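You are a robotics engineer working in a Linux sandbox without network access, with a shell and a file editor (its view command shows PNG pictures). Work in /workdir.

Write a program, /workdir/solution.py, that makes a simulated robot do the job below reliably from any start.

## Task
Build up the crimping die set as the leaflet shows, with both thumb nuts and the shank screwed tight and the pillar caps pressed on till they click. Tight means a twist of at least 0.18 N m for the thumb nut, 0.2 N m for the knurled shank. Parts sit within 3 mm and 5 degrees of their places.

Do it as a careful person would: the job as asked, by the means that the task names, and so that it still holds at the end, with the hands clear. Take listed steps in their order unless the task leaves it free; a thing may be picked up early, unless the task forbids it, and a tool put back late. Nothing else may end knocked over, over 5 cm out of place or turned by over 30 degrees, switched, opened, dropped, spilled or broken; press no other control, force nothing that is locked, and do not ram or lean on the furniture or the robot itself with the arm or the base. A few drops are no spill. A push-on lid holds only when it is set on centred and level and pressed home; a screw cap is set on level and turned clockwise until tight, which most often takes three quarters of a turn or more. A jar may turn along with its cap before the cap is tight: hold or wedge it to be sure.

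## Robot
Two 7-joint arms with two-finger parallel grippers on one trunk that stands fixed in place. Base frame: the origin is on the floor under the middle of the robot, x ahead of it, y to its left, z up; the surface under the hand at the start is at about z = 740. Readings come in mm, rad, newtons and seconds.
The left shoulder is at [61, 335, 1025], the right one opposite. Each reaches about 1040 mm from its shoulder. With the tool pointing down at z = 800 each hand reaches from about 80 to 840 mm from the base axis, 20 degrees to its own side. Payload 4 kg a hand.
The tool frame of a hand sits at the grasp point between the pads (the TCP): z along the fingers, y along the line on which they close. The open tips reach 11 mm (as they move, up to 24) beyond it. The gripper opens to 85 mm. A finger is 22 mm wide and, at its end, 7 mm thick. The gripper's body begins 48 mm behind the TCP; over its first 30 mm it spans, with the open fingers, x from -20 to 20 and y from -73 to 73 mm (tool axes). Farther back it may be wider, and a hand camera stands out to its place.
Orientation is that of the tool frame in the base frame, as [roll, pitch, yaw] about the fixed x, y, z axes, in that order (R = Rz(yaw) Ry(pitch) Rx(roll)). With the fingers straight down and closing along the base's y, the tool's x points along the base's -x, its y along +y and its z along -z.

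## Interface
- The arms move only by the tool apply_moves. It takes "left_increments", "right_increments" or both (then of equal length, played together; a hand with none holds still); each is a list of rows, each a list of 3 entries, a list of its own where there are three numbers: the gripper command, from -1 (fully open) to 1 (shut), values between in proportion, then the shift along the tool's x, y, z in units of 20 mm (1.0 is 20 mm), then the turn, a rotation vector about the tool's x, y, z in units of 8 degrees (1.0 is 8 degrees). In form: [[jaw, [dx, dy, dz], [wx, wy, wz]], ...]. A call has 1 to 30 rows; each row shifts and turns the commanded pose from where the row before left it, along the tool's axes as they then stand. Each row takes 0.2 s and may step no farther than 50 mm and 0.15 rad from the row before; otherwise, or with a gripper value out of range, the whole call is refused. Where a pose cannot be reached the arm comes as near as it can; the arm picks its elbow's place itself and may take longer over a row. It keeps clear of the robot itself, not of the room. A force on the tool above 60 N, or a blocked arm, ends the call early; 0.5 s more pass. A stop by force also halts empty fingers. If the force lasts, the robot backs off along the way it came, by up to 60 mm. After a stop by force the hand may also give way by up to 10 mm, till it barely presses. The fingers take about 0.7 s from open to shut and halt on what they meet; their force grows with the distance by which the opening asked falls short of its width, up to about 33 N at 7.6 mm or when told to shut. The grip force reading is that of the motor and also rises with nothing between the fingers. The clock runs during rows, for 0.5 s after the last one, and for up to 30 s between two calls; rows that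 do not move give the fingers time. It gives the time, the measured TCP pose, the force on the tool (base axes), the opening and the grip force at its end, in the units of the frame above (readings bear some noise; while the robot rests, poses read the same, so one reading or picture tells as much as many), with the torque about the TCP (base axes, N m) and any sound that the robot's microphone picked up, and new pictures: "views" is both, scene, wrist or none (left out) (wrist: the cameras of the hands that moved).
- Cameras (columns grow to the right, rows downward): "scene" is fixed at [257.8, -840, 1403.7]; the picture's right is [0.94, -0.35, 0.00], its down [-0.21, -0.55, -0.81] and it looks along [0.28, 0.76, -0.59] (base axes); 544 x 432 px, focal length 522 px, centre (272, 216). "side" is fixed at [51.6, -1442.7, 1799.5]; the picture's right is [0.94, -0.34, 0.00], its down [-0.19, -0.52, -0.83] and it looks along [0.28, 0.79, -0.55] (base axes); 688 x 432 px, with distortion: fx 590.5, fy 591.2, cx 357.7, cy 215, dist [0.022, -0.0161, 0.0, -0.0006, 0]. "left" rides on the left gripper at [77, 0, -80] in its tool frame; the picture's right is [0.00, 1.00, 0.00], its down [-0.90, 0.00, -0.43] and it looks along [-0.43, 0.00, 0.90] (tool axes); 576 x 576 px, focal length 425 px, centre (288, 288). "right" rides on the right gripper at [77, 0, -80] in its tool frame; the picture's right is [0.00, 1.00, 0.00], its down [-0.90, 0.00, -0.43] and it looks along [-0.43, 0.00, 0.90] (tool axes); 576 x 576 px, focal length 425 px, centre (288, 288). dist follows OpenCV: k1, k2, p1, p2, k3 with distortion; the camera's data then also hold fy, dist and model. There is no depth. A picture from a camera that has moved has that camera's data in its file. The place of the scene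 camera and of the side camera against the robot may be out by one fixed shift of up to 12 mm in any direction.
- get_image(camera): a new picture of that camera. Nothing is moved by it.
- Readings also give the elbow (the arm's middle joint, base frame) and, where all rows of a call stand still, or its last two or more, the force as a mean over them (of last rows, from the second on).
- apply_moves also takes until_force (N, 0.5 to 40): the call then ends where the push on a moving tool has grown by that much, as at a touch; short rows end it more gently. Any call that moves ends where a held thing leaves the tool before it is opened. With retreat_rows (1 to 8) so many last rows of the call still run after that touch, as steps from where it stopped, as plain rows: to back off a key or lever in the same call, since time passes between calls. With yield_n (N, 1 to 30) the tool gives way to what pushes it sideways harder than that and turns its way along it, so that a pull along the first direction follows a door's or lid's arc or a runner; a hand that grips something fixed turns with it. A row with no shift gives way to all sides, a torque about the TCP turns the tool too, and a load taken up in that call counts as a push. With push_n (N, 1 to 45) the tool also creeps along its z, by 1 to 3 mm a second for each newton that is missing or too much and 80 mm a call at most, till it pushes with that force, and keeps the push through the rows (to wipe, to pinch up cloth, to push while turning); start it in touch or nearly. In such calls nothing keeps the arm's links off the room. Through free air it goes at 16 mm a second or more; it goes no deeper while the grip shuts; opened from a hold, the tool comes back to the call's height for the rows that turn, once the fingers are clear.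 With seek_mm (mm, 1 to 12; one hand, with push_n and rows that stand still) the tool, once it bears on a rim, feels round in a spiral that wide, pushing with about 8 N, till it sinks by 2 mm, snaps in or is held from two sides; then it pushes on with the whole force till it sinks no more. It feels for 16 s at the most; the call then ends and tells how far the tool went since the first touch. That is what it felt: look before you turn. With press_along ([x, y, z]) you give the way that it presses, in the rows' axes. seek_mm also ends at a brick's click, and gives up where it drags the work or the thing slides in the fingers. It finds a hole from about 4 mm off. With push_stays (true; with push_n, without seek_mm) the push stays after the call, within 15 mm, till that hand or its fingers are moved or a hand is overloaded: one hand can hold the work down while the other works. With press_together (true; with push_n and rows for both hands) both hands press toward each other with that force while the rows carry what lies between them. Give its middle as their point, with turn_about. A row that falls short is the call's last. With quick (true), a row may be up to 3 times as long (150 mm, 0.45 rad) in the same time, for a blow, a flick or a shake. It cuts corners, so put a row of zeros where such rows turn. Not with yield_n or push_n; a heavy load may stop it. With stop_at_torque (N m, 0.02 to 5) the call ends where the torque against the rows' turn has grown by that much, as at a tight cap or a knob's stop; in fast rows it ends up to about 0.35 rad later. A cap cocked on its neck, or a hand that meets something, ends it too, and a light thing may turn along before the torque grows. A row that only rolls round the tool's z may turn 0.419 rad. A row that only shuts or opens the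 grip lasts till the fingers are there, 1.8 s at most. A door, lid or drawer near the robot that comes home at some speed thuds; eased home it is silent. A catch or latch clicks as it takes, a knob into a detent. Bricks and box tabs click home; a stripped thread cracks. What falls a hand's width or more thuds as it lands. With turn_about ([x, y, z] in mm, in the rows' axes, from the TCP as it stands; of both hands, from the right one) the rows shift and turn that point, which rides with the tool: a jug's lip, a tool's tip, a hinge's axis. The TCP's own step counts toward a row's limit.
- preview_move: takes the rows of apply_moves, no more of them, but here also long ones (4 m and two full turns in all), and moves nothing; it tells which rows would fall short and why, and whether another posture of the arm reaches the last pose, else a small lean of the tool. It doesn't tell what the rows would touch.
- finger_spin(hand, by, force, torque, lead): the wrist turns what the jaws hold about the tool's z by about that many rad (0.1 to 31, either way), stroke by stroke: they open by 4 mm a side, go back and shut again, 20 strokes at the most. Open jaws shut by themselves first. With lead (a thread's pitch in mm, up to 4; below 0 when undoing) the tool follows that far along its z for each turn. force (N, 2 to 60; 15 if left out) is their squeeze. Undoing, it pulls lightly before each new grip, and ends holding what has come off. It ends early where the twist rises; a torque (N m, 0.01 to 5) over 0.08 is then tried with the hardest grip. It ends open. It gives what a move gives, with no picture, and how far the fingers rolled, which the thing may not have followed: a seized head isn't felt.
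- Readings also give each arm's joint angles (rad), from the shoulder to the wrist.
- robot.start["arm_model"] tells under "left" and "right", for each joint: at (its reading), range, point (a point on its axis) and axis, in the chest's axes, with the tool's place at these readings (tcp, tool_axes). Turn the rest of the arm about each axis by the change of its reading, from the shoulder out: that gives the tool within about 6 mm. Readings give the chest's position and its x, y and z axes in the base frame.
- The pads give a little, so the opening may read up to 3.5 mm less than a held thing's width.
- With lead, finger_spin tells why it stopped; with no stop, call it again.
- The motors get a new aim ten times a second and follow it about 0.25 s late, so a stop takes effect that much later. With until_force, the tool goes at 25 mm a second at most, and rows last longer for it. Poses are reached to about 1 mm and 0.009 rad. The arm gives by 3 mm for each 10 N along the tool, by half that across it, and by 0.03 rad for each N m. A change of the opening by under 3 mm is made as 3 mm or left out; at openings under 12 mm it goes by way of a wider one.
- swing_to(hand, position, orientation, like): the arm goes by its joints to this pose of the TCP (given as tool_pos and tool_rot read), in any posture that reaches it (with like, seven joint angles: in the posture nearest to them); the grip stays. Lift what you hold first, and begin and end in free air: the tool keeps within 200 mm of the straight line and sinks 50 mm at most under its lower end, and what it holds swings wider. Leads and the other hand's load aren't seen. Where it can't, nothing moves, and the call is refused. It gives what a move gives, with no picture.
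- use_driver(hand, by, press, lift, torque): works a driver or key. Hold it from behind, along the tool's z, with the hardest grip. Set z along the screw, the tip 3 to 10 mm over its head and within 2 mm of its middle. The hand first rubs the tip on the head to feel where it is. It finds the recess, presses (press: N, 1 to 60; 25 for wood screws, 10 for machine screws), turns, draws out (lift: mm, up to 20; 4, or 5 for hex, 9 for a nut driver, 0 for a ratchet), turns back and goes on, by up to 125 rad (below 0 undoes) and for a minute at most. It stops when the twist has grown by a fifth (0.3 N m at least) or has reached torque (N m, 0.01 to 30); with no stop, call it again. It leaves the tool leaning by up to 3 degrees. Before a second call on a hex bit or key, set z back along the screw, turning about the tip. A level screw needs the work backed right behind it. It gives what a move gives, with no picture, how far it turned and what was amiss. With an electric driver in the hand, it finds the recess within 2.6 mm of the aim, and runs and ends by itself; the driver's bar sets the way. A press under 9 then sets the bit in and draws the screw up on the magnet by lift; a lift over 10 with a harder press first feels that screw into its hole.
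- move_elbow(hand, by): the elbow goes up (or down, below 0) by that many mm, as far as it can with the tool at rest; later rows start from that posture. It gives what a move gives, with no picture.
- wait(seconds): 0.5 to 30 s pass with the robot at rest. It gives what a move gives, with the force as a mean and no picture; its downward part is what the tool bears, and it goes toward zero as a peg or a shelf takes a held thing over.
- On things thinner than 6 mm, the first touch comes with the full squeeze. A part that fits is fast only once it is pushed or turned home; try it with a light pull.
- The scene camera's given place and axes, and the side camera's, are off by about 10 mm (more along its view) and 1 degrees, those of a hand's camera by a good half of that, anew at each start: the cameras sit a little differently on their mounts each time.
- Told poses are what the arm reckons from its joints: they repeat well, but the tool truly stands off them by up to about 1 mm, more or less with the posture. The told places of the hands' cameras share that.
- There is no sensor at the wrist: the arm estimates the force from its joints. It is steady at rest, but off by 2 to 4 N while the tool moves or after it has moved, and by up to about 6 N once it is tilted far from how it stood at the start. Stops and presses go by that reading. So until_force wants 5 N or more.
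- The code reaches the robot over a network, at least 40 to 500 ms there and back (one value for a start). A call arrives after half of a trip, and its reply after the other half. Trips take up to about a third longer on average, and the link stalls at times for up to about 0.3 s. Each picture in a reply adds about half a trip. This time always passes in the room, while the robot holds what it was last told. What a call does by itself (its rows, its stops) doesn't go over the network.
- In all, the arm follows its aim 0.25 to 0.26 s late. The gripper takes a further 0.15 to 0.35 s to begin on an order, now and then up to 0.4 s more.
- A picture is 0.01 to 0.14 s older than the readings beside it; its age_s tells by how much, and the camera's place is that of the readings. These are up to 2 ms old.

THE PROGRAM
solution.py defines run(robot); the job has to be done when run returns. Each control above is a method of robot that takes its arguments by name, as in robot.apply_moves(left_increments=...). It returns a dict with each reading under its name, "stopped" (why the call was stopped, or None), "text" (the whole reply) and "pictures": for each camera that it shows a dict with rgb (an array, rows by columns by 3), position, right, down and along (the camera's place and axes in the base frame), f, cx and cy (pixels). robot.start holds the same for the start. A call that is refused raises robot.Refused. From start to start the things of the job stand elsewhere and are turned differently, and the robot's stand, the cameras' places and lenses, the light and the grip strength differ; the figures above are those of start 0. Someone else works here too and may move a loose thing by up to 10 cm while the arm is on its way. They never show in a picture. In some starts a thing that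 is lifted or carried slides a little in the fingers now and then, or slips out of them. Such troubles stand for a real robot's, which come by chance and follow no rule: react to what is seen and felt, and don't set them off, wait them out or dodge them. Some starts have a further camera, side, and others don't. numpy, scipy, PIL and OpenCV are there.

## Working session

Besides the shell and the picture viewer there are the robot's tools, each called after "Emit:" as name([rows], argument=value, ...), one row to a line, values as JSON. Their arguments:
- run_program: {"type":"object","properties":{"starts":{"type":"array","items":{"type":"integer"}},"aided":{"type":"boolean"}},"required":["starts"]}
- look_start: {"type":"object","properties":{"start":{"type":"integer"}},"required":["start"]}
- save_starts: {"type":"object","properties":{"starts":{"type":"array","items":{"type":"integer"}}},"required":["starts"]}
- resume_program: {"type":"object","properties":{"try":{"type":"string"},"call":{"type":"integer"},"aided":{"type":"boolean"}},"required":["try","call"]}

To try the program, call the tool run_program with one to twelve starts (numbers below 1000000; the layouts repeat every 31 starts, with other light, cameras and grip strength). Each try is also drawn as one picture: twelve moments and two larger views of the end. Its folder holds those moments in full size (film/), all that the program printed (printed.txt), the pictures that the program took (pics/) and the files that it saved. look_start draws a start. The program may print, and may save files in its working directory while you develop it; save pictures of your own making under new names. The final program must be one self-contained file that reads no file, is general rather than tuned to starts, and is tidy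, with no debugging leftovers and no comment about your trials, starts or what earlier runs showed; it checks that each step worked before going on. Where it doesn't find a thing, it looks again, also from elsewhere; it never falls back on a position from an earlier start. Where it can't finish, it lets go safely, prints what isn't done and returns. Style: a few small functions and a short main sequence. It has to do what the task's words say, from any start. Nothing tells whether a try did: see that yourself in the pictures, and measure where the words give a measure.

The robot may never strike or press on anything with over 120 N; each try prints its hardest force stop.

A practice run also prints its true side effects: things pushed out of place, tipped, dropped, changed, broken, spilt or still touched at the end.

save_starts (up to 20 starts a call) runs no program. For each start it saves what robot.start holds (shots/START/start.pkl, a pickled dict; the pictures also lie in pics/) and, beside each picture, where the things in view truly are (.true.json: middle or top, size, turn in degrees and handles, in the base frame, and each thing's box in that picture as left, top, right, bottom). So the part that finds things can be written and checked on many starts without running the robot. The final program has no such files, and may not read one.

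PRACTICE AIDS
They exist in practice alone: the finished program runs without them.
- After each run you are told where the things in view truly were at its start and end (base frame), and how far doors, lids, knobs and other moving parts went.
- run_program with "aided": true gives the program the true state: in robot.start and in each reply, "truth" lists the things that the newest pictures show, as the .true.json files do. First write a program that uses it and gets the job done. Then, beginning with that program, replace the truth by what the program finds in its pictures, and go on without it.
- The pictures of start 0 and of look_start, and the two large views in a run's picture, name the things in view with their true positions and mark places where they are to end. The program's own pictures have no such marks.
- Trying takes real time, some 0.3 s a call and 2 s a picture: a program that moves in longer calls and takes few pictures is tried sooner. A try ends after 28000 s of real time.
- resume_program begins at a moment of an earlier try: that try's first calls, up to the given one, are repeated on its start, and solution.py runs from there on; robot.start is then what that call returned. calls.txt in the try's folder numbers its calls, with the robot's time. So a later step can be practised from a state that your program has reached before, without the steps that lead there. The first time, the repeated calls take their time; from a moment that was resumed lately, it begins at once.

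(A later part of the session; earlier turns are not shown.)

```bash
cd /workdir/dev; cat src/30_arm.py src/40_calib.py src/50_bench.py
```

```text
# ---------------------------------------------------------------- the arms

DOWN = turn("y", 180)                   # fingers down, the camera on the robot's side
WIDE, SHUT = 85.0, 0.0
HIGH = 1060.0                           # the hands rest and look round at this height
WRIST, ARM_SPAN = 309.5, (255, 727)     # from the TCP to the wrist, and from there to the shoulder
REST_POSTURE = (0, 10, 0, 95, 0, 75, 100)


class Setback(Exception):
    """Something did not work out; what comes next has to start with a fresh look."""


def glide(start, end, step=30.0, about=0.0):
    """Evenly spaced poses after start up to end, turning about the vertical by roughly about."""
    _, _, z, w = Rotation.from_matrix(end[:3, :3] @ start[:3, :3].T).as_quat(canonical=True)
    yaw = about + (np.degrees(2 * np.arctan2(z, w)) - about + 180) % 360 - 180
    tilt, way = offset(turn("z", yaw) @ start, end) * (0, 0, 0, 1, 1, 1), (end - start)[:3, 3]
    count = int(max(norm(way) / step, (abs(yaw) + norm(tilt)) / 8)) + 1
    return [moved_to(turn("z", s * yaw) @ start @ nudge(s * tilt), start[:3, 3] + s * way)
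            for s in np.arange(1, count + 1) / count]


class Arm:
    def __init__(self, robot, side):
        self.robot, self.side, self.sign = robot, side, 1 if side == "left" else -1
        self.reply, self.sounds = robot.start, ""
        joints = robot.start["arm_model"][side]["point"]
        self.shoulder = np.add(robot.start["chest position"], [*joints[0][:2], joints[1][2]])
        self.aim, self.jaws = self.pose, WIDE       # what the arm and the gripper were last told
        self.mount_error = np.eye(4)
        self.rest = shift(420, self.sign * 400, HIGH) @ turn("z", self.sign * 90) @ DOWN

    def reading(self, name):
        return self.reply[f"{self.side}_{name}"]

    @property
    def pose(self):
        return frame(self.reading("tool_pos"), Rotation.from_euler("xyz", self.reading("tool_rot")))

    @property
    def opening(self):
        return self.reading("width")

    def stretch(self, pose):
        """From the shoulder to the wrist."""
        return pose[:3, 3] - WRIST * pose[:3, 2] - self.shoulder

    def twist(self, pose):
        """Roughly how far the wrist is rolled from the middle of its range, which is half a turn each way."""
        x, y, _ = self.stretch(pose)
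        return np.degrees(np.arctan2(-pose[0, 1], pose[1, 1]) - np.arctan2(y, x)) % 360 - 180

    def reaches(self, pose):
        return ARM_SPAN[0] < norm(self.stretch(pose)) < ARM_SPAN[1] and abs(self.twist(pose)) < 160

    def drawn_in(self, pose):
        """The pose, shifted level and rolled by as little as brings it within reach."""
        *level, rise = self.stretch(pose)
        least, most = np.sqrt(np.maximum(np.square(ARM_SPAN) - rise ** 2, 0))
        pose = shift(*(np.clip(norm(level), least, most) - norm(level)) * unit(np.array(level))) @ pose
        return pose @ turn("z", self.twist(pose) - np.clip(self.twist(pose), -165, 165))

    def path(self, start, end):
        """The straightest way between two poses that the arm's reach and the wrist's range allow."""
        end = self.drawn_in(end)
        return [self.drawn_in(pose) for pose in glide(start, end, about=self.twist(end) - self.twist(start))]

    def rows(self, poses):
        """The rows through the poses, rounded as the robot rounds them, and the pose they lead to."""
        jaw, aim, rows = float(np.clip(1 - 2 * self.jaws / WIDE, -1, 1)), self.aim, []
        for pose in poses:
            way, roll = np.split(offset(aim, pose), 2)
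            way, roll = way.round(1), roll.round(2)
            aim = aim @ nudge(np.r_[way, roll])
            rows.append([jaw, (way / 20).tolist(), (roll / 8).tolist()])
        return {f"{self.side}_increments": rows}, aim

    def can_follow(self, legs):
        """Whether the robot says that the arm can go through each of the lists of poses in turn."""
        rows, _ = self.rows([part[-1] for leg in legs for part in np.array_split(leg, 30 // len(legs)) if len(part)])
        try:
            return "fall short" not in self.robot.preview_move(**rows)["text"]
        except self.robot.Refused:
            return False

    def follow(self, poses, **options):
        """Moves through the poses; tells why the arm stopped early, or None."""
        poses = [pose for start, end in zip([self.aim, *poses], poses) for pose in glide(start, end, 45)]
        for first in range(0, len(poses), 30):
            rows, aim = self.rows(poses[first:first + 30])
            self.reply = self.robot.apply_moves(**rows, **options)
            self.sounds += self.reply.get("heard", "")
            self.aim = self.pose if self.reply["stopped"] or "push_n" in options else aim
            if self.reply["stopped"]:
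                break
        return self.reply["stopped"]

    def fly(self, poses):
        """Moves through free air, and checks that the hand arrives."""
        stopped = self.follow([*poses, poses[-1]])
        miss = norm(offset(self.aim, self.pose))
        if miss > 2.5:
            self.aim = self.pose
        if stopped or miss > 8:
            raise Setback(stopped or f"the {self.side} hand fell short")

    def lower(self, depth, force=7, step=2.5):
        """Goes straight down by depth or until it feels the force; tells whether it was stopped."""
        above = self.aim
        stopped = self.follow(glide(above, shift(z=-depth) @ above, step), until_force=force)
        if stopped and "row's line" in stopped:
            self.aim = shift(z=self.pose[2, 3] - above[2, 3]) @ above
        return bool(stopped)

    def push_down(self, force, **options):
        self.follow([self.aim] * 25, push_n=force, press_along=(-self.aim[2, :3]).tolist(), **options)

    def grip(self, opening):
        self.jaws = opening
        self.follow([self.aim])

    def look(self):
        self.follow([self.aim])
        return View(self, self.robot.get_image(camera=self.side)["pictures"][self.side])

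    def park(self):
        """Swings, from above the work, to the resting place and into an easy posture."""
        self.reply = self.robot.swing_to(
            hand=self.side, position=self.rest[:3, 3].tolist(), like=np.radians(REST_POSTURE).tolist(),
            orientation=Rotation.from_matrix(self.rest[:3, :3]).as_euler("xyz").tolist())
        self.aim = self.pose


# ---------------------------------------------------------------- calibration

TABLE = 740.0       # roughly; the calibration measures it


def viewpoint(spot, yaw, tilt=0, distance=270):
    """The tool pose that has spot in the middle of the hand camera's picture."""
    return shift(*spot) @ turn("z", yaw) @ DOWN @ turn("y", -tilt) @ shift(0.43 * distance - 77, 0, 80 - 0.9 * distance)


def sight_shoe(view, pixels, yaws=None):
    """The shoe as one picture shows it, whatever the error of the camera's mount; else None."""
    for depth_error in (0, -12, 12):
        rough = best_overlay(SHOE, UPRIGHT, view, pixels, TABLE + depth_error, yaws)
        shoe = fit(rough, [view], freedom=(30, 30, 10, 1, 1, 20), reaches=(14, 10, 6, 4, 2.5, 2, 2))
        if support(shoe, [view]) > 0.62:
            return shoe
    return None


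def find_shoe(arms):
    for (x, y), arm in itertools.product([(520, 80), (600, 0), (600, 200), (400, 200)], arms):
        arm.fly(arm.path(arm.aim, shift(x, arm.sign * y, HIGH) @ DOWN))
        view = arm.look()
        arm.park()
        for paint, pixels, area in patches(view, [], TABLE):
            if paint == "grey" and 9000 < area < 50000 and (shoe := sight_shoe(view, pixels)):
                return shoe
    raise Setback("the die shoe was not found")


def solve_mount(arm, sightings, shoe):
    """Sets the arm's mount error so that all sightings put the shoe in one place, and gives that shoe."""
    marks = []
    for view, seen in sightings:
        points, pixels, _ = view.edges(seen)
        marks.append((view, placed(inv(seen.pose), points[::20]), pixels[::20]))

    def shoe_pose(guess):
        return shift(*guess[6:8], TABLE + guess[8]) @ turn("z", guess[9])

    def misfit(guess):
        arm.mount_error = nudge(guess[:6])
        errors = [view.project(placed(shoe_pose(guess), points)) - pixels for view, points, pixels in marks]
        return np.r_[np.vstack(errors).ravel() / 3, guess[:3] / 8, guess[3:6] / 0.6, guess[8] / 0.3]

    best = least_squares(misfit, np.r_[np.zeros(6), shoe.pose[:2, 3], 0, heading(shoe.pose)]).x
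    arm.mount_error = nudge(best[:6])
    return Thing(SHOE, shoe_pose(best))


def calibrate(arm, shoe):
    """Looks at the shoe from all round to learn how the arm's camera really sits."""
    views = []
    for yaw, tilt, x, y in ((0, 20, 0, 0), (0, 0, -20, 70), (0, 0, -20, -70), (90, 0, 0, 0), (180, 0, 0, 0), (270, 0, 0, 0)):
        spot = shoe.pose[:3, 3] + (x, arm.sign * y, 20)
        arm.fly(arm.path(arm.aim, viewpoint(spot, arm.sign * yaw, tilt)))
        views.append(arm.look())
    arm.park()
    for needed in (2, 5):
        sightings = [(view, seen) for view in views
                     if (seen := sight_shoe(view, view.project(shoe.points), [heading(shoe.pose)]))]
        if len(sightings) < needed:
            raise Setback(f"the {arm.side} hand's camera could not be calibrated on the shoe")
        shoe = solve_mount(arm, sightings, shoe)
    return shoe


# ---------------------------------------------------------------- the bench

LOOKOUTS = ((350, 400), (520, 420), (690, 400), (690, 120), (520, 120), (350, 120))


def find_leaflet(views, floor, cell=3):
    """The leaflet's board and foot, from where its long lower edge ends the view of the mat."""
    spots = np.stack(np.mgrid[600:1200:cell, -800:800:cell, floor:floor + 1], -1)[:, :, 0]
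    mat, hidden = np.zeros((2, *spots.shape[:2]), bool)
    for view in views:
        pixels = np.float32(view.project(spots))
        for ground, mask in ((mat, view.paints["mat"]), (hidden, ~view.paints["mat"])):
            ground |= cv2.remap(np.uint8(mask & ~view.cover([view.fingers], 12)), pixels, None, cv2.INTER_NEAREST) > 0
    around = np.stack(np.mgrid[-240:241:cell, -240:241:cell, :1], -1)[:, :, 0]
    matches = []
    for yaw in range(-30, 31, 2):
        x, y, _ = np.moveaxis(placed(turn("z", -yaw), around), 2, 0)
        pattern = np.where((x > 0) & (abs(y) < 210), -1, 1) * ((abs(x) < 25) & (abs(y) < 235))
        score = cv2.filter2D(np.where(mat, 1.0, -1.0 * hidden), -1, pattern / np.count_nonzero(pattern))
        matches.append((score.max(), shift(*spots.reshape(-1, 3)[score.argmax()]) @ turn("z", yaw)))
    score, pose = max(matches, key=lambda match: match[0])
    return [Thing(FOOT, pose), Thing(BOARD, pose @ turn("y", -63))] if score > 0.5 else []


def best_views(thing, views, others, count=4):
    """The nearest few of the views that show most of a thing."""
    points = thing.points[::5]
    near = sorted(views, key=lambda view: norm(view.eye - thing.middle))
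    return list(itertools.islice((view for view in near if view.shows(points, others).mean() > 0.6), count))


def identify(kinds, view, pixels, views, known, floor):
    """The resting thing that explains a patch of one picture best in all pictures, or None."""
    best, most = None, 0
    for kind in kinds:
        for attitude in (UPRIGHT, *kind.tumbles):
            thing = best_overlay(kind, attitude, view, pixels, floor)
            if witnesses := best_views(thing, views, known):
                thing = fit(fit(thing, [view], known, reaches=(3, 2)), witnesses, known)
                score = evidence(thing, witnesses, known)
                if score > most and likeness(thing, witnesses, known) > 0.47:
                    best, most = thing, score
    return best


class Bench:
    """What is known of the work place, and the ways through it."""

    def __init__(self, arms):
        self.arms, self.shoe = arms, find_shoe(arms)
        for arm in arms:
            self.shoe = calibrate(arm, self.shoe)
        self.floor = self.shoe.pose[2, 3]
        self.leaflet, self.built, self.loose = [], [], []

    def things(self, but=None):
        return [thing for thing in (self.shoe, *self.built, *self.loose, *self.leaflet) if thing is not but]

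    def missing(self):
        return [kind for kind in (STAND, *PARTS) if sum(thing.kind is kind for thing in self.things()) < kind.count]

    def raised(self, tool, load=None):
        """The pose, raised until the hand and its load (given in the tool frame) clear the die set."""
        bottom = min(hand(tool, SHUT).bottom, Thing(load.kind, tool @ load.pose).bottom if load else np.inf)
        top = max(thing.points[:, 2].max() for thing in (self.shoe, *self.built))
        return shift(z=max(0, top + 15 - bottom)) @ tool

    def route(self, arm, start, end, load=None):
        """Three legs: straight up, across (bowing round the leaflet if need be), and straight down."""
        direct = [self.raised(pose, load) for pose in arm.path(self.raised(start, load), self.raised(end, load))]
        for bow in (0, 60, 120, 180):
            across = [shift(x=-bow * np.sin(angle)) @ pose for angle, pose in zip(np.linspace(np.pi, 0, len(direct)), direct)]
            if all(hand(pose, WIDE).gap(thing) > 8 for pose in across[::2] for thing in self.leaflet):
                break
        legs = glide(start, self.raised(start, load), 20), across, glide(across[-1], end, 20)
        return [[arm.drawn_in(pose) for pose in leg] for leg in legs]

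    def travel(self, arm, end, load=None):
        for other in self.arms:
            if other is not arm:
                self.withdraw(other)
        arm.fly(sum(self.route(arm, arm.aim, end, load), []))

    def withdraw(self, arm):
        if norm(offset(arm.rest, arm.aim)) > 10:
            arm.follow(sum(self.route(arm, arm.aim, arm.rest), []))
            arm.park()

    def looks(self, arm, poses):
        """Pictures from those of the poses that are clear of the leaflet."""
        views = []
        for pose in map(arm.drawn_in, poses):
            if all(hand(pose, WIDE).gap(thing) > 15 for thing in self.leaflet):
                self.travel(arm, self.raised(pose))
                arm.jaws = WIDE
                views.append(arm.look())
        return views

    def close_looks(self, spot):
        arm = min(self.arms, key=lambda arm: norm(arm.shoulder - spot))
        return self.looks(arm, [viewpoint(spot, arm.sign * yaw) for yaw in (20, 80, 140, 280)])

    def take_stock(self, views):
        """Adds the loose things that the pictures show and that are not known yet."""
        for view in views:
            for paint, pixels, area in patches(view, self.things(), self.floor):
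                kinds = [kind for kind in (STAND, *PARTS)
                         if kind.paint == paint and 0.1 * kind.shape.radius ** 2 < area < 20000]
                thing = identify(kinds, view, pixels, views, self.things(), self.floor)
                if thing and all(thing.gap(other) > -2 for other in self.things()):
                    self.loose.append(thing)

    def survey(self):
        """Finds all loose things afresh, from more sides while some are missing."""
        former, self.loose, views = self.loose, [], []
        for yaw in (0, 70, 270):
            for arm in self.arms:
                views += self.looks(arm, [shift(x, arm.sign * y, HIGH) @ turn("z", arm.sign * (yaw + y / 12)) @ DOWN
                                          for x, y in LOOKOUTS])
            self.leaflet = self.leaflet or find_leaflet(views, self.floor)
            self.take_stock(views)
            for thing in self.loose[:]:
                moved = former and all(norm(thing.middle - other.middle) > 3 for other in former)
                others = self.things(but=thing)
                if moved or lean(thing.pose) > 5 or likeness(thing, best_views(thing, views, others), others) < 0.6:
                    self.loose.remove(thing)
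                    self.take_stock(self.close_looks(thing.middle))
            if not self.missing():
                break
        for arm in self.arms:
            self.withdraw(arm)
```

```bash
cd /workdir/dev; cat src/60_plan.py src/70_work.py; cat dbg.py rec.py xh.py mk.sh load.py
```

```text
# ---------------------------------------------------------------- planning

@dataclass
class Step:
    kind: Kind
    places: list            # in the shoe's frame
    grip: float             # the height on the part at which the pads bear
    lead_in: float          # how far above its place the part meets what guides it
    sunk: float = 0.0       # how deep it sits in what surrounds it
    proud: float = 0.0      # how far above its place it rests until it is screwed or pressed down
    torque: float = 0.0     # N m, for a part that is screwed


LEAFLET = (
    Step(ANVIL, pair(22, 18, 12), grip=15, lead_in=8, sunk=8),
    Step(GUIDE, [(0, -32, 20)], grip=7, lead_in=22),
    Step(NUT, pair(40, -32, 30), grip=13, lead_in=12, proud=6, torque=0.18),
    Step(SPRING, pair(70, 18, 20), grip=34, lead_in=75),
    Step(PLATE, [(0, 18, 65)], grip=10, lead_in=30),
    Step(PUNCH, pair(22, 18, 43), grip=43, lead_in=36, sunk=36),
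    Step(BACKING, [(0, 18, 89)], grip=7, lead_in=22),
    Step(SHANK, [(0, 18, 99)], grip=20, lead_in=12, proud=7.5, torque=0.2),
    Step(CAP, pair(70, 18, 83), grip=13, lead_in=12, proud=1.2),
)


@dataclass
class Move:
    """One carry of a part."""
    arm: Arm
    hold: np.ndarray        # the tool in the part's frame
    start: Thing
    end: Thing
    fits: bool              # whether it ends on the die set; else on the table
    spare: float            # how much wider than the part the jaws open to take it

    @property
    def load(self):
        return Thing(self.start.kind, inv(self.hold))

    @property
    def width(self):
        return width_between_pads(self.start.kind, self.hold)


def width_between_pads(kind, hold):
    return np.ptp(kind.shape.points @ hold[:3, 1])


def deepest_hold(step, axes, stands):
    """The hold along axes that has the grip point deepest between the pads while the finger tips stay
    off the ground at each stand (a pose of the part, and how deep it is sunk there); else None."""
    bites = itertools.product(np.arange(8, 1.9, -0.5), sorted(range(-9, 10), key=abs))
    for depth, aside in sorted(bites, key=lambda bite: -min(bite[0], 11 - abs(bite[1]))):
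        tips = shift(z=step.grip) @ axes if axes[2, 2] < 0.3 else shift(z=2 * step.kind.shape.middle[2] - step.grip) @ axes
        tips = tips @ shift(aside, 0, depth)
        if all(placed(pose @ tips, np.array(pair(11, 0, 0)))[:, 2].min() > Thing(step.kind, pose).bottom + sunk + 1.8
               for pose, sunk in stands):
            return tips @ shift(z=-tip_reach(width_between_pads(step.kind, axes)))
    return None


def awkwardness(bench, arm, thing, hold, opening, others):
    """How awkward it is to have the hand at a thing; infinite where it cannot be done."""
    tool = thing.pose @ hold
    if not arm.reaches(tool) or not arm.reaches(bench.raised(tool, Thing(thing.kind, inv(hold)))):
        return np.inf
    near = [other for other in others if other.distance(tool[None, :3, 3]) < 250]
    if hand(tool, opening).bottom < bench.floor + 1 or any(hand(tool, opening).gap(other) < 1 for other in near):
        return np.inf
    room = min([12] + [hand(shift(z=6) @ tool, opening).gap(other) for other in near])
    eye = placed(tool, np.array([77, 0, -80]))
    hidden = sum(other.hides(thing.points[::4] + (0, 0, 10), eye, 3).mean() for other in near)
    strain = abs(arm.twist(tool)) / 150 + max(0, norm(arm.stretch(tool)) - 670) / 30
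    return 20 / max(room, 0.5) + 5 * hidden + strain


def easiest(bench, arm, things, hold, opening, others):
    return min(((awkwardness(bench, arm, thing, hold, opening, others), thing) for thing in things), key=lambda x: x[0])


def possible_moves(bench, step, part, ends, fits, slant):
    """The moves, each after its cost, that bring a part to one of the ends with the hand slanted so far."""
    others, between = bench.things(but=part), (lean(part.pose) + lean(ends[0].pose)) / 2
    tilts = {round(a * between + b * slant) for a in (1, -1) for b in (1, -1)}
    for sideways, tilt in itertools.product((0,) if part.kind.round else (0, 90), tilts):
        axes = turn("z", sideways) @ DOWN @ turn("y", tilt)
        starts, stops = ([thing for thing in things if (thing.pose @ axes)[2, 2] < -0.5 and abs((thing.pose @ axes)[2, 1]) < 0.2]
                         for things in (part.twins(), ends))
        width = width_between_pads(part.kind, axes)
        if not starts or not stops or width > WIDE - 15:
            continue
        hold = deepest_hold(step, axes, [(starts[0].pose, 0), (stops[0].pose, step.sunk * fits)])
        for arm in bench.arms if hold is not None else ():
            setting, end = easiest(bench, arm, stops, hold, width + 8, others)
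            for spare in (14, 7) if setting < np.inf else ():
                taking, start = easiest(bench, arm, starts, hold, width + spare, others)
                if taking < np.inf:
                    yield setting + taking + 28 / spare, part, Move(arm, hold, start, end, fits, spare)


def plan_move(bench, step, parts, ends, fits):
    """The part and the easiest move that the robot can make from one of the parts to one of the ends, or None."""
    waiting = []
    for slant in (0, 10, 20, 30, 40):
        waiting += [(cost + slant / 4, *rest) for part in parts
                    for cost, *rest in possible_moves(bench, step, part, ends, fits, slant)]
        waiting.sort(key=lambda option: option[0])
        while waiting and (waiting[0][0] < 14 + slant / 3 or slant == 40):
            _, part, move = waiting.pop(0)
            take, leave = move.start.pose @ move.hold, move.end.pose @ move.hold
            if move.arm.can_follow(bench.route(move.arm, move.arm.aim, take) + bench.route(move.arm, take, leave, move.load)):
                return part, move
    return None


def free_spots(bench, part):
    """Spots on the table that both arms reach with ease, the roomiest first."""
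    def room(spot):
        return min(130, *(thing.distance(np.array([[*spot, bench.floor]])) for thing in bench.things(but=part)))

    spots = itertools.product(range(380, 541, 40), range(-160, 161, 40))
    return sorted(spots, key=lambda spot: norm(np.subtract(spot, (480, 0))) / 10 - room(spot))


def next_move(bench, step, goal):
    """A move that fits a part, or else one that leaves it on the table more upright or within easier reach."""
    parts = sorted((thing for thing in bench.loose if thing.kind is step.kind), key=lambda part: lean(part.pose))
    if plan := plan_move(bench, step, [part for part in parts if lean(part.pose) < 10], goal.twins(), True):
        return plan
    for part in parts:
        attitudes = [a for a in (UPRIGHT, *part.kind.tumbles) if -100 < lean(a) - lean(part.pose) < 10]
        for attitude, spot in itertools.product(attitudes, free_spots(bench, part)[:9:3]):
            yaws = (90, 270) if 45 < lean(attitude) < 135 else range(0, 360, 30)
            ends = [resting(part.kind, turn("z", yaw) @ attitude @ turn("z", half), *spot, bench.floor)
                    for yaw in yaws for half in (0, 180)]
            if plan := plan_move(bench, step, [part], ends, False):
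                return plan
    raise Setback(f"no {step.kind.name} " + ("can be taken where it lies" if parts else "was found"))


# ---------------------------------------------------------------- handling

CLOSE_UP = (10, 6, 4, 2.5, 2)       # how far, in pixels, the passes of a fit look in a picture from near by
THREAD_TURNS = 6


def sighted(bench, arm, thing):
    """A loose thing under the hand, exactly where a new picture shows it."""
    view = arm.look()
    seen = fit(thing, [view], bench.things(), reaches=CLOSE_UP)
    if likeness(seen, [view], bench.things()) < 0.3:
        raise Setback(f"the {thing.kind.name} is not where it was expected")
    return seen


def place_seen(bench, view, goal, load=()):
    """The goal's pose by this picture of the punch plate, or of the shoe while the plate is not on."""
    base = next((thing for thing in bench.built if thing.kind is PLATE), bench.shoe)
    others = [*bench.things(but=base), *load]
    seen = fit(base, [view], others, freedom=(2, 2, 0.01, 0.01, 0.01, 1), reaches=CLOSE_UP)
    if support(seen, [view], others) < 0.4:
        raise Setback(f"the {base.kind.name} is not where it was expected")
    return seen.pose @ inv(base.pose) @ goal.pose


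def check_hold(bench, move):
    """Looks at the held part, and corrects the hold if it has slid or turned between the pads."""
    view, kind, others = move.arm.look(), move.start.kind, bench.things()
    if abs(move.arm.opening - move.width) > 4:
        raise Setback(f"the {kind.name} is not in the fingers")
    pads = view.tool @ shift(z=tip_reach(move.width) - 6)
    expected = Thing(kind, view.tool @ inv(move.hold))
    slid = max((fit(Thing(kind, pads @ shift(x, 0, z) @ turn("y", pitch) @ inv(pads) @ expected.pose), [view], others,
                    (5, 0.5, 5, 0.3, 5, 0.3), view.tool, CLOSE_UP)
                for x, z, pitch in itertools.product((0, -4, 4), (0, -4, 4), (0, -8, 8))),
               key=lambda thing: evidence(thing, [view], others))
    note("hold", offset(pads, slid.pose @ inv(expected.pose) @ pads), support(expected, [view], others), support(slid, [view], others))
    if support(slid, [view], others) > support(expected, [view], others) + 0.2:
        move.hold = inv(slid.pose) @ view.tool
    return view


def take(bench, move):
    arm = move.arm
    arm.grip(move.width + move.spare)
    bench.travel(arm, shift(z=45) @ move.start.pose @ move.hold)
    move.start = sighted(bench, arm, move.start)
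    arm.fly([shift(z=45) @ move.start.pose @ move.hold])
    if arm.lower(45, force=9, step=5):
        raise Setback(f"the fingers met something on their way to the {move.start.kind.name}")
    arm.grip(SHUT)
    if abs(arm.opening - move.width) > 4:
        raise Setback(f"the fingers did not close on the {move.start.kind.name}")
    move.start = sighted(bench, arm, move.start)
    move.hold = inv(move.start.pose) @ arm.pose


def let_go(move):
    move.arm.grip(move.width + 8)
    move.arm.follow(glide(move.arm.aim, shift(z=10) @ move.arm.pose, 45))


def set_down(bench, move, end):
    """Stands the held part on the table."""
    bench.travel(move.arm, shift(z=20) @ end.pose @ move.hold, move.load)
    check_hold(bench, move)
    move.arm.fly([shift(z=8) @ end.pose @ move.hold])
    move.arm.lower(10, step=1.5)
    let_go(move)
    move.arm.fly([shift(z=30) @ move.arm.aim])
    bench.loose.append(sighted(bench, move.arm, end))


def seat(bench, step, move):
    """Lowers the held part into its place, feeling for the way in if it catches."""
    arm = move.arm

    def height():
        return (arm.pose @ inv(move.hold))[2, 3] - move.end.pose[2, 3] - step.proud

    bench.travel(arm, shift(z=step.lead_in + 14) @ move.end.pose @ move.hold, move.load)
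    for _ in range(3):
        for clearance in (5, 3):
            view = check_hold(bench, move)
            place = place_seen(bench, view, move.end, [Thing(step.kind, view.tool @ inv(move.hold))])
            above = shift(z=step.lead_in + clearance) @ place @ move.hold
            arm.fly([above])
        arm.lower(step.lead_in - step.proud + 6)
        note("lowered", height(), offset(place, arm.pose @ inv(move.hold)), arm.reading("force"))
        if height() > 2:
            arm.push_down(9, seek_mm=4)
            note("sought", height(), offset(place, arm.pose @ inv(move.hold)), arm.reply["stopped"])
        check_hold(bench, move)
        if abs(height()) < 2.5:
            return let_go(move)
        arm.fly(glide(arm.aim, shift(z=6) @ above, 10))
    raise Setback(f"the {step.kind.name} would not go into its place")


def runs_of(angles):
    """The angles, five degrees apart, in unbroken runs."""
    return np.split(angles, np.flatnonzero(np.diff(angles) > 5) + 1)


def plan_strokes(bench, step, goal):
    """The arm, the hold and the run of angles that give long strokes with little slant."""
    options = []
    for arm, tilt in itertools.product(bench.arms, (0, 8, -8, 16, -16)):
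        hold = deepest_hold(step, DOWN @ turn("y", tilt), [(goal.pose, 0)])
        opening = width_between_pads(goal.kind, hold) + 8
        free = [angle for angle in range(0, 360, 5)
                if arm.reaches(bench.raised(tool := goal.pose @ turn("z", angle) @ hold))
                and all(hand(tool, opening).gap(other) > 2.5 for other in bench.things())]
        run = max(runs_of(np.array(free + [angle + 360 for angle in free])), key=len)[:37]
        options.append((min(len(run), 20) - abs(tilt) / 2 - norm(arm.stretch(goal.pose @ hold)) / 100, arm, hold, run))
    for _, arm, hold, run in sorted(options, key=lambda option: -option[0]):
        poses = [goal.pose @ turn("z", angle) @ hold for angle in run]
        if len(run) > 8 and arm.can_follow(bench.route(arm, arm.aim, poses[0]) + [poses]):
            return arm, hold, run
    raise Setback(f"there is no room to turn the {goal.kind.name}")


def screw_down(bench, step, goal):
    """Turns the part clockwise, stroke by stroke, until two strokes running have met the torque asked for."""
    arm, hold, run = plan_strokes(bench, step, goal)
    width, sweep = width_between_pads(goal.kind, hold), run[-1] - run[0]
    arm.grip(width + 7)
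    bench.travel(arm, shift(z=35) @ goal.pose @ turn("z", run.mean()) @ hold)
    place = place_seen(bench, arm.look(), goal, [goal])

    def tool(angle, turned):
        return place @ shift(z=step.proud * max(0, 1 - turned / 360 / THREAD_TURNS)) @ turn("z", angle) @ hold

    arm.fly([shift(z=25) @ tool(run[-1], 0)])
    if arm.lower(25, force=9, step=5):
        raise Setback(f"the fingers met something on their way to the {goal.kind.name}")
    idle, tight_strokes = [], 0
    for turned in range(0, 360 * (THREAD_TURNS + 4), sweep):
        arm.follow(glide(arm.aim, tool(run[-1], turned), about=sweep if turned else 0))
        arm.grip(SHUT)
        if abs(arm.opening - width) > 4:
            raise Setback(f"the fingers did not close on the {goal.kind.name}")
        twists = []
        near_end = turned + sweep > 360 * (THREAD_TURNS - 0.3)
        for angles in np.array_split(np.linspace(0, sweep, 25)[1:], 12 if near_end else 1):
            arm.follow([tool(run[-1] - angle, turned + angle) for angle in angles])
            twists.append(arm.reading("torque")[2])
        arm.grip(width + 7)
        idle += [arm.reading("torque")[2]] + ([] if near_end else twists)
        if near_end: note("stroke", turned / 360, np.array(twists), np.mean(idle), np.mean(sorted(twists)[-4:]) - np.mean(idle))
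        tight = near_end and np.mean(sorted(twists)[-4:]) - np.mean(idle) > step.torque
        tight_strokes = tight_strokes + 1 if tight else 0
        if tight_strokes == 2:
            return arm
    raise Setback(f"the {goal.kind.name} would not come tight")


def press_on(bench, goal):
    """Presses a cap with the shut finger tips, harder and harder, until it clicks."""
    def clicked():
        return any(sound in arm.sounds for arm in bench.arms for sound in ("snap", "click"))

    options = []
    for arm, tilt in itertools.product(bench.arms, (0, 10, -10, 20, -20)):
        hold = shift(z=2 * goal.shape.middle[2]) @ DOWN @ turn("y", tilt) @ shift(11 * np.sign(tilt), 0, -tip_reach(SHUT))
        cost, twin = easiest(bench, arm, goal.twins(), hold, SHUT, bench.things())
        options.append((cost + abs(tilt), arm, twin, hold))
    cost, arm, twin, hold = min(options, key=lambda option: option[0])
    if cost == np.inf:
        raise Setback(f"there is no room to press the {goal.kind.name}")
    bench.travel(arm, shift(z=20) @ twin.pose @ hold)
    place = place_seen(bench, arm.look(), twin, [goal])
    arm.grip(SHUT)
    arm.fly([shift(z=5) @ place @ hold])
    for force in (20, 30, 40):
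        if not clicked():
            arm.lower(8 + force, force)
            note("press", force, offset(place @ hold, arm.pose), arm.reply["stopped"], arm.sounds)
    if not clicked():
        arm.push_down(45)
    arm.follow([shift(z=20) @ arm.aim])
    if not clicked():
        raise Setback(f"the {goal.kind.name} did not click")
    arm.grip(35)
    return arm


def confirm(bench, arm, goal):
    """Checks in a picture that the part sits in its place."""
    arm.fly([shift(z=20) @ arm.aim])
    view = arm.look()
    place = place_seen(bench, view, goal, [goal])
    seen = fit(Thing(goal.kind, place), [view], bench.things(), (0.5, 0.5, 3, 0.5, 0.5, 3), reaches=CLOSE_UP)
    miss = offset(place, seen.pose)
    note("confirm", miss, support(seen, [view], bench.things()))
    if support(seen, [view], bench.things()) < 0.35 or norm(miss[:3]) > 3 or norm(miss[3:]) > 5:
        raise Setback(f"the {goal.kind.name} does not sit in its place")


def fetch(bench, step, goal):
    """Brings a loose part to its place, by way of the table where one move will not do."""
    for _ in range(5):
        for arm in bench.arms:
            bench.withdraw(arm)
            arm.sounds = ""
        part, move = next_move(bench, step, goal)
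        bench.loose.remove(part)
        try:
            take(bench, move)
            if move.fits:
                seat(bench, step, move)
                return move.arm
            set_down(bench, move, move.end)
        except Setback:
            if move.arm.jaws == SHUT and abs(move.arm.opening - move.width) < 4 and move.arm.pose[2, 3] > (move.start.pose @ move.hold)[2, 3] + 5:
                set_down(bench, move, move.start)
            let_go(move)
            raise
    raise Setback(f"the {step.kind.name} could not be brought within reach of its place")


def persist(bench, tries, action, *arguments):
    """Does the action, and after a setback looks round and does it again."""
    for _ in range(tries - 1):
        try:
            return action(bench, *arguments)
        except Setback as setback:
            print(f"{setback}; looking again")
            bench.survey()
    return action(bench, *arguments)


def install(bench, step, place):
    goal = Thing(step.kind, bench.shoe.pose @ shift(*place))
    arm = persist(bench, 7, fetch, step, goal)
    if step.torque:
        arm = persist(bench, 2, screw_down, step, goal)
    elif step.kind is CAP:
        arm = persist(bench, 2, press_on, goal)
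    confirm(bench, arm, goal)
    bench.built.append(goal)


def run(robot):
    arms = [Arm(robot, "right"), Arm(robot, "left")]
    to_do = [(step, place) for step in LEAFLET for place in step.places]
    try:
        for arm in arms:
            arm.park()
        bench = Bench(arms)
        bench.survey()
        while to_do:
            install(bench, *to_do[0])
            to_do.pop(0)
        for arm in arms:
            bench.withdraw(arm)
        print("The die set is built.")
    except (Setback, robot.Refused) as setback:
        print(f"Stopped: {setback}. Not done: {', '.join(step.kind.name for step, _ in to_do)}.")

import builtins
LOG=open('log.txt','w');_R=[None]
def note(*a): builtins.print(f'[{_R[0]._n if _R[0] else 0}]',*[round(float(x),2) if isinstance(x,float) else x for x in a],file=LOG,flush=True)
def print(*a): note('PRINT',*a);builtins.print(f'[{_R[0]._n}]',str(a[0])[:110])
def brief(t): return f"{t.kind.name.split()[-1] if 'plate' not in t.kind.name else t.kind.name[:4]+'P'}{t.middle.round().astype(int).tolist()}"+(f'L{lean(t.pose):.0f}' if lean(t.pose)>3 else '')
def _wrap(owner,name,after):
    f=owner[name] if isinstance(owner,dict) else getattr(owner,name)
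    def g(*a,**k):
        t=time.process_time();r=f(*a,**k);after(r,time.process_time()-t,*a);return r
    if isinstance(owner,dict): owner[name]=g
    else: setattr(owner,name,g)
G=run.__globals__
def _save(b): pickle.dump(dict(n=_R[0]._n,mount={a.side:a.mount_error for a in b.arms},aim={a.side:(a.aim,a.jaws) for a in b.arms},**{k:[(t.kind.name,t.pose) for t in v] for k,v in dict(shoe=[b.shoe],built=b.built,loose=b.loose,leaflet=b.leaflet).items()}),open('states.pkl','ab'))
def _sv(r,t,b):
    note('SURVEY',round(t),'s',' '.join(map(brief,b.loose)),'missing',[k.name for k in b.missing()]);pickle.dump({a.side:(a.mount_error,b.shoe.pose) for a in b.arms},open('cal.pkl','wb'));_save(b)
_wrap(Bench,'survey',_sv)
_wrap(Bench,'close_looks',lambda r,t,b,s:note('close looks',s,len(r)))
_wrap(G,'calibrate',lambda r,t,a,s:note('cal',a.side,offset(np.eye(4),a.mount_error),offset(np.eye(4),r.pose)[[0,1,2,5]]))
def _nm(r,t,b,step,goal):
    p,m=r;_save(b);note('== MOVE',brief(p),'->',brief(m.end),'FIT' if m.fits else 'STAGE',m.arm.side,'tilt',round(180-lean(m.hold)),'twist',round(m.arm.twist(m.start.pose@m.hold)),round(m.arm.twist(m.end.pose@m.hold)),'spare',m.spare,'cpu',round(t))
_wrap(G,'next_move',_nm)
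_wrap(G,'plan_strokes',lambda r,t,*a:note('strokes',r[0].side,'tilt',round(180-lean(r[1])),'sweep',r[2][-1]-r[2][0],'cpu',round(t)))
_wrap(Arm,'can_follow',lambda r,t,*a:r or note('preview no'))
_L=[0]
_wrap(G,'likeness',lambda r,t,*a:_L.__setitem__(0,r))
_wrap(G,'sighted',lambda r,t,b,a,th:note('sighted',offset(th.pose,r.pose)[[0,1,5]],_L[0],'w',a.opening,a.reading('grip_force')))
_run=run
def run(robot):
    _R[0]=Rec(robot);_run(_R[0])


# ======== dev recorder
import pickle, time
np.set_printoptions(precision=2, suppress=True, linewidth=200, legacy='1.25')
class Rec:
    def __init__(s, robot):
        s._r = robot; s.start = robot.start; s.Refused = robot.Refused; s._n = 0
        s._f = open('rec.pkl', 'wb'); s._dump('start', {}, robot.start)
    def _dump(s, name, k, r):
        r = dict(r)
        if r.get('pictures'):
            r['pictures'] = {c: {a: b for a, b in p.items() if a != 'rgb'} for c, p in r['pictures'].items()}
        pickle.dump((name, k, r), s._f); s._f.flush()
    def __getattr__(s, name):
        def call(**k):
            r = getattr(s._r, name)(**k); s._n += 1; s._dump(name, k, r); return r
        return call

def resumed(robot,side,jaws):
    if 'arm_model' not in robot.start: robot.start['arm_model']={s:{'point':[[60,g*330,0]]*2} for s,g in (('left',1),('right',-1))}
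    a=Arm(robot,side);a.jaws=jaws;return a
def st(arm,tag):
    r=arm.reply
    print(tag,'t',r['clock'],arm.reading('tool_pos'),'yaw',round(heading(arm.pose),1),'w',arm.opening,'F',arm.reading('force'),'M',arm.reading('torque'),(r['stopped'] or '')[:90],r.get('heard',''))
cd /workdir/dev; cat src/*.py rec.py dbg.py $@ > ../solution.py; python3 -m py_compile ../solution.py
import glob,pickle,json,time,sys,os
from mont import mont,gam
_src=''.join(open(f).read() for f in sorted(glob.glob('/workdir/dev/src/*.py')))
open('/workdir/dev/sol.py','w').write(_src)
import sol
from sol import *
np.set_printoptions(precision=2,suppress=True,linewidth=200,legacy='1.25')
class FakeArm:
    def __init__(s,pose,opening=85,err=None): s.pose=pose;s.opening=opening;s.mount_error=np.eye(4) if err is None else err
def tool_of(d,n): return frame(d[n+'_tool_pos'],Rotation.from_euler('xyz',d[n+'_tool_rot']))
def yaw_of(T): return np.degrees(np.arctan2(T[1,0],T[0,0]))
def draw(v,things,sc=1,crop=None,others=(),g=0.7,raw=False,col=(255,255,0)):
    im=cv2.resize(gam(v.rgb,g),None,fx=sc,fy=sc,interpolation=cv2.INTER_CUBIC);N=im.shape[0]
    for t in things:
        uv=v.project(placed(t.pose,t.shape.rims[:,:3])) if raw else v.edges(t,others)[1]
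        q=np.round((uv+.5)*sc-.5).astype(int);q=q[(q>=0).all(1)&(q<N).all(1)];im[q[:,1],q[:,0]]=col
    if crop:
        c=np.clip((v.project(things[0].middle)*sc).astype(int),crop//2,N-crop//2);im=im[c[1]-crop//2:c[1]+crop//2,c[0]-crop//2:c[0]+crop//2]
    return np.ascontiguousarray(im[::-1,::-1])
def label(im,t):
    cv2.putText(im,t,(4,16),cv2.FONT_HERSHEY_SIMPLEX,0.5,(255,255,255),1,cv2.LINE_AA);return im
def records(D):
    out=[]
    with open(D+'/rec.pkl','rb') as f:
        while True:
            try: out.append(pickle.load(f))
            except EOFError: break
    files=sorted((f for f in glob.glob(D+'/pics/*.png') if not os.path.basename(f).startswith('000_')),key=lambda f:(int(os.path.basename(f).split('_')[0]),f))
    i=0
    for name,k,r in out:
        for c,p in sorted((r.get('pictures') or {}).items()):
            if name=='start': p['file']=f'{D}/pics/000_{c}.png'
            else: p['file']=files[i] if i<len(files) else None;i+=1
    return out
def rgb(p): return dict(p,rgb=cv2.imread(p['file'])[...,::-1].copy())
def run_views(D,cal=True):
    R=records(D);arms={n:FakeArm(None) for n in('left','right')};V=[]
    if cal and os.path.exists(D+'/cal.pkl'):
        for n,c in pickle.load(open(D+'/cal.pkl','rb')).items(): arms[n].mount_error=c[0]
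    for j,(name,k,r) in enumerate(R):
        for n,a in arms.items():
            a.side=n
            if n+'_tool_pos' in r: a.pose=tool_of(r,n);a.opening=r[n+'_width']
        if name=='get_image' and k['camera'] in arms:
            v=View(arms[k['camera']],rgb(r['pictures'][k['camera']]));v.call=j;V.append(v)
    return V
```

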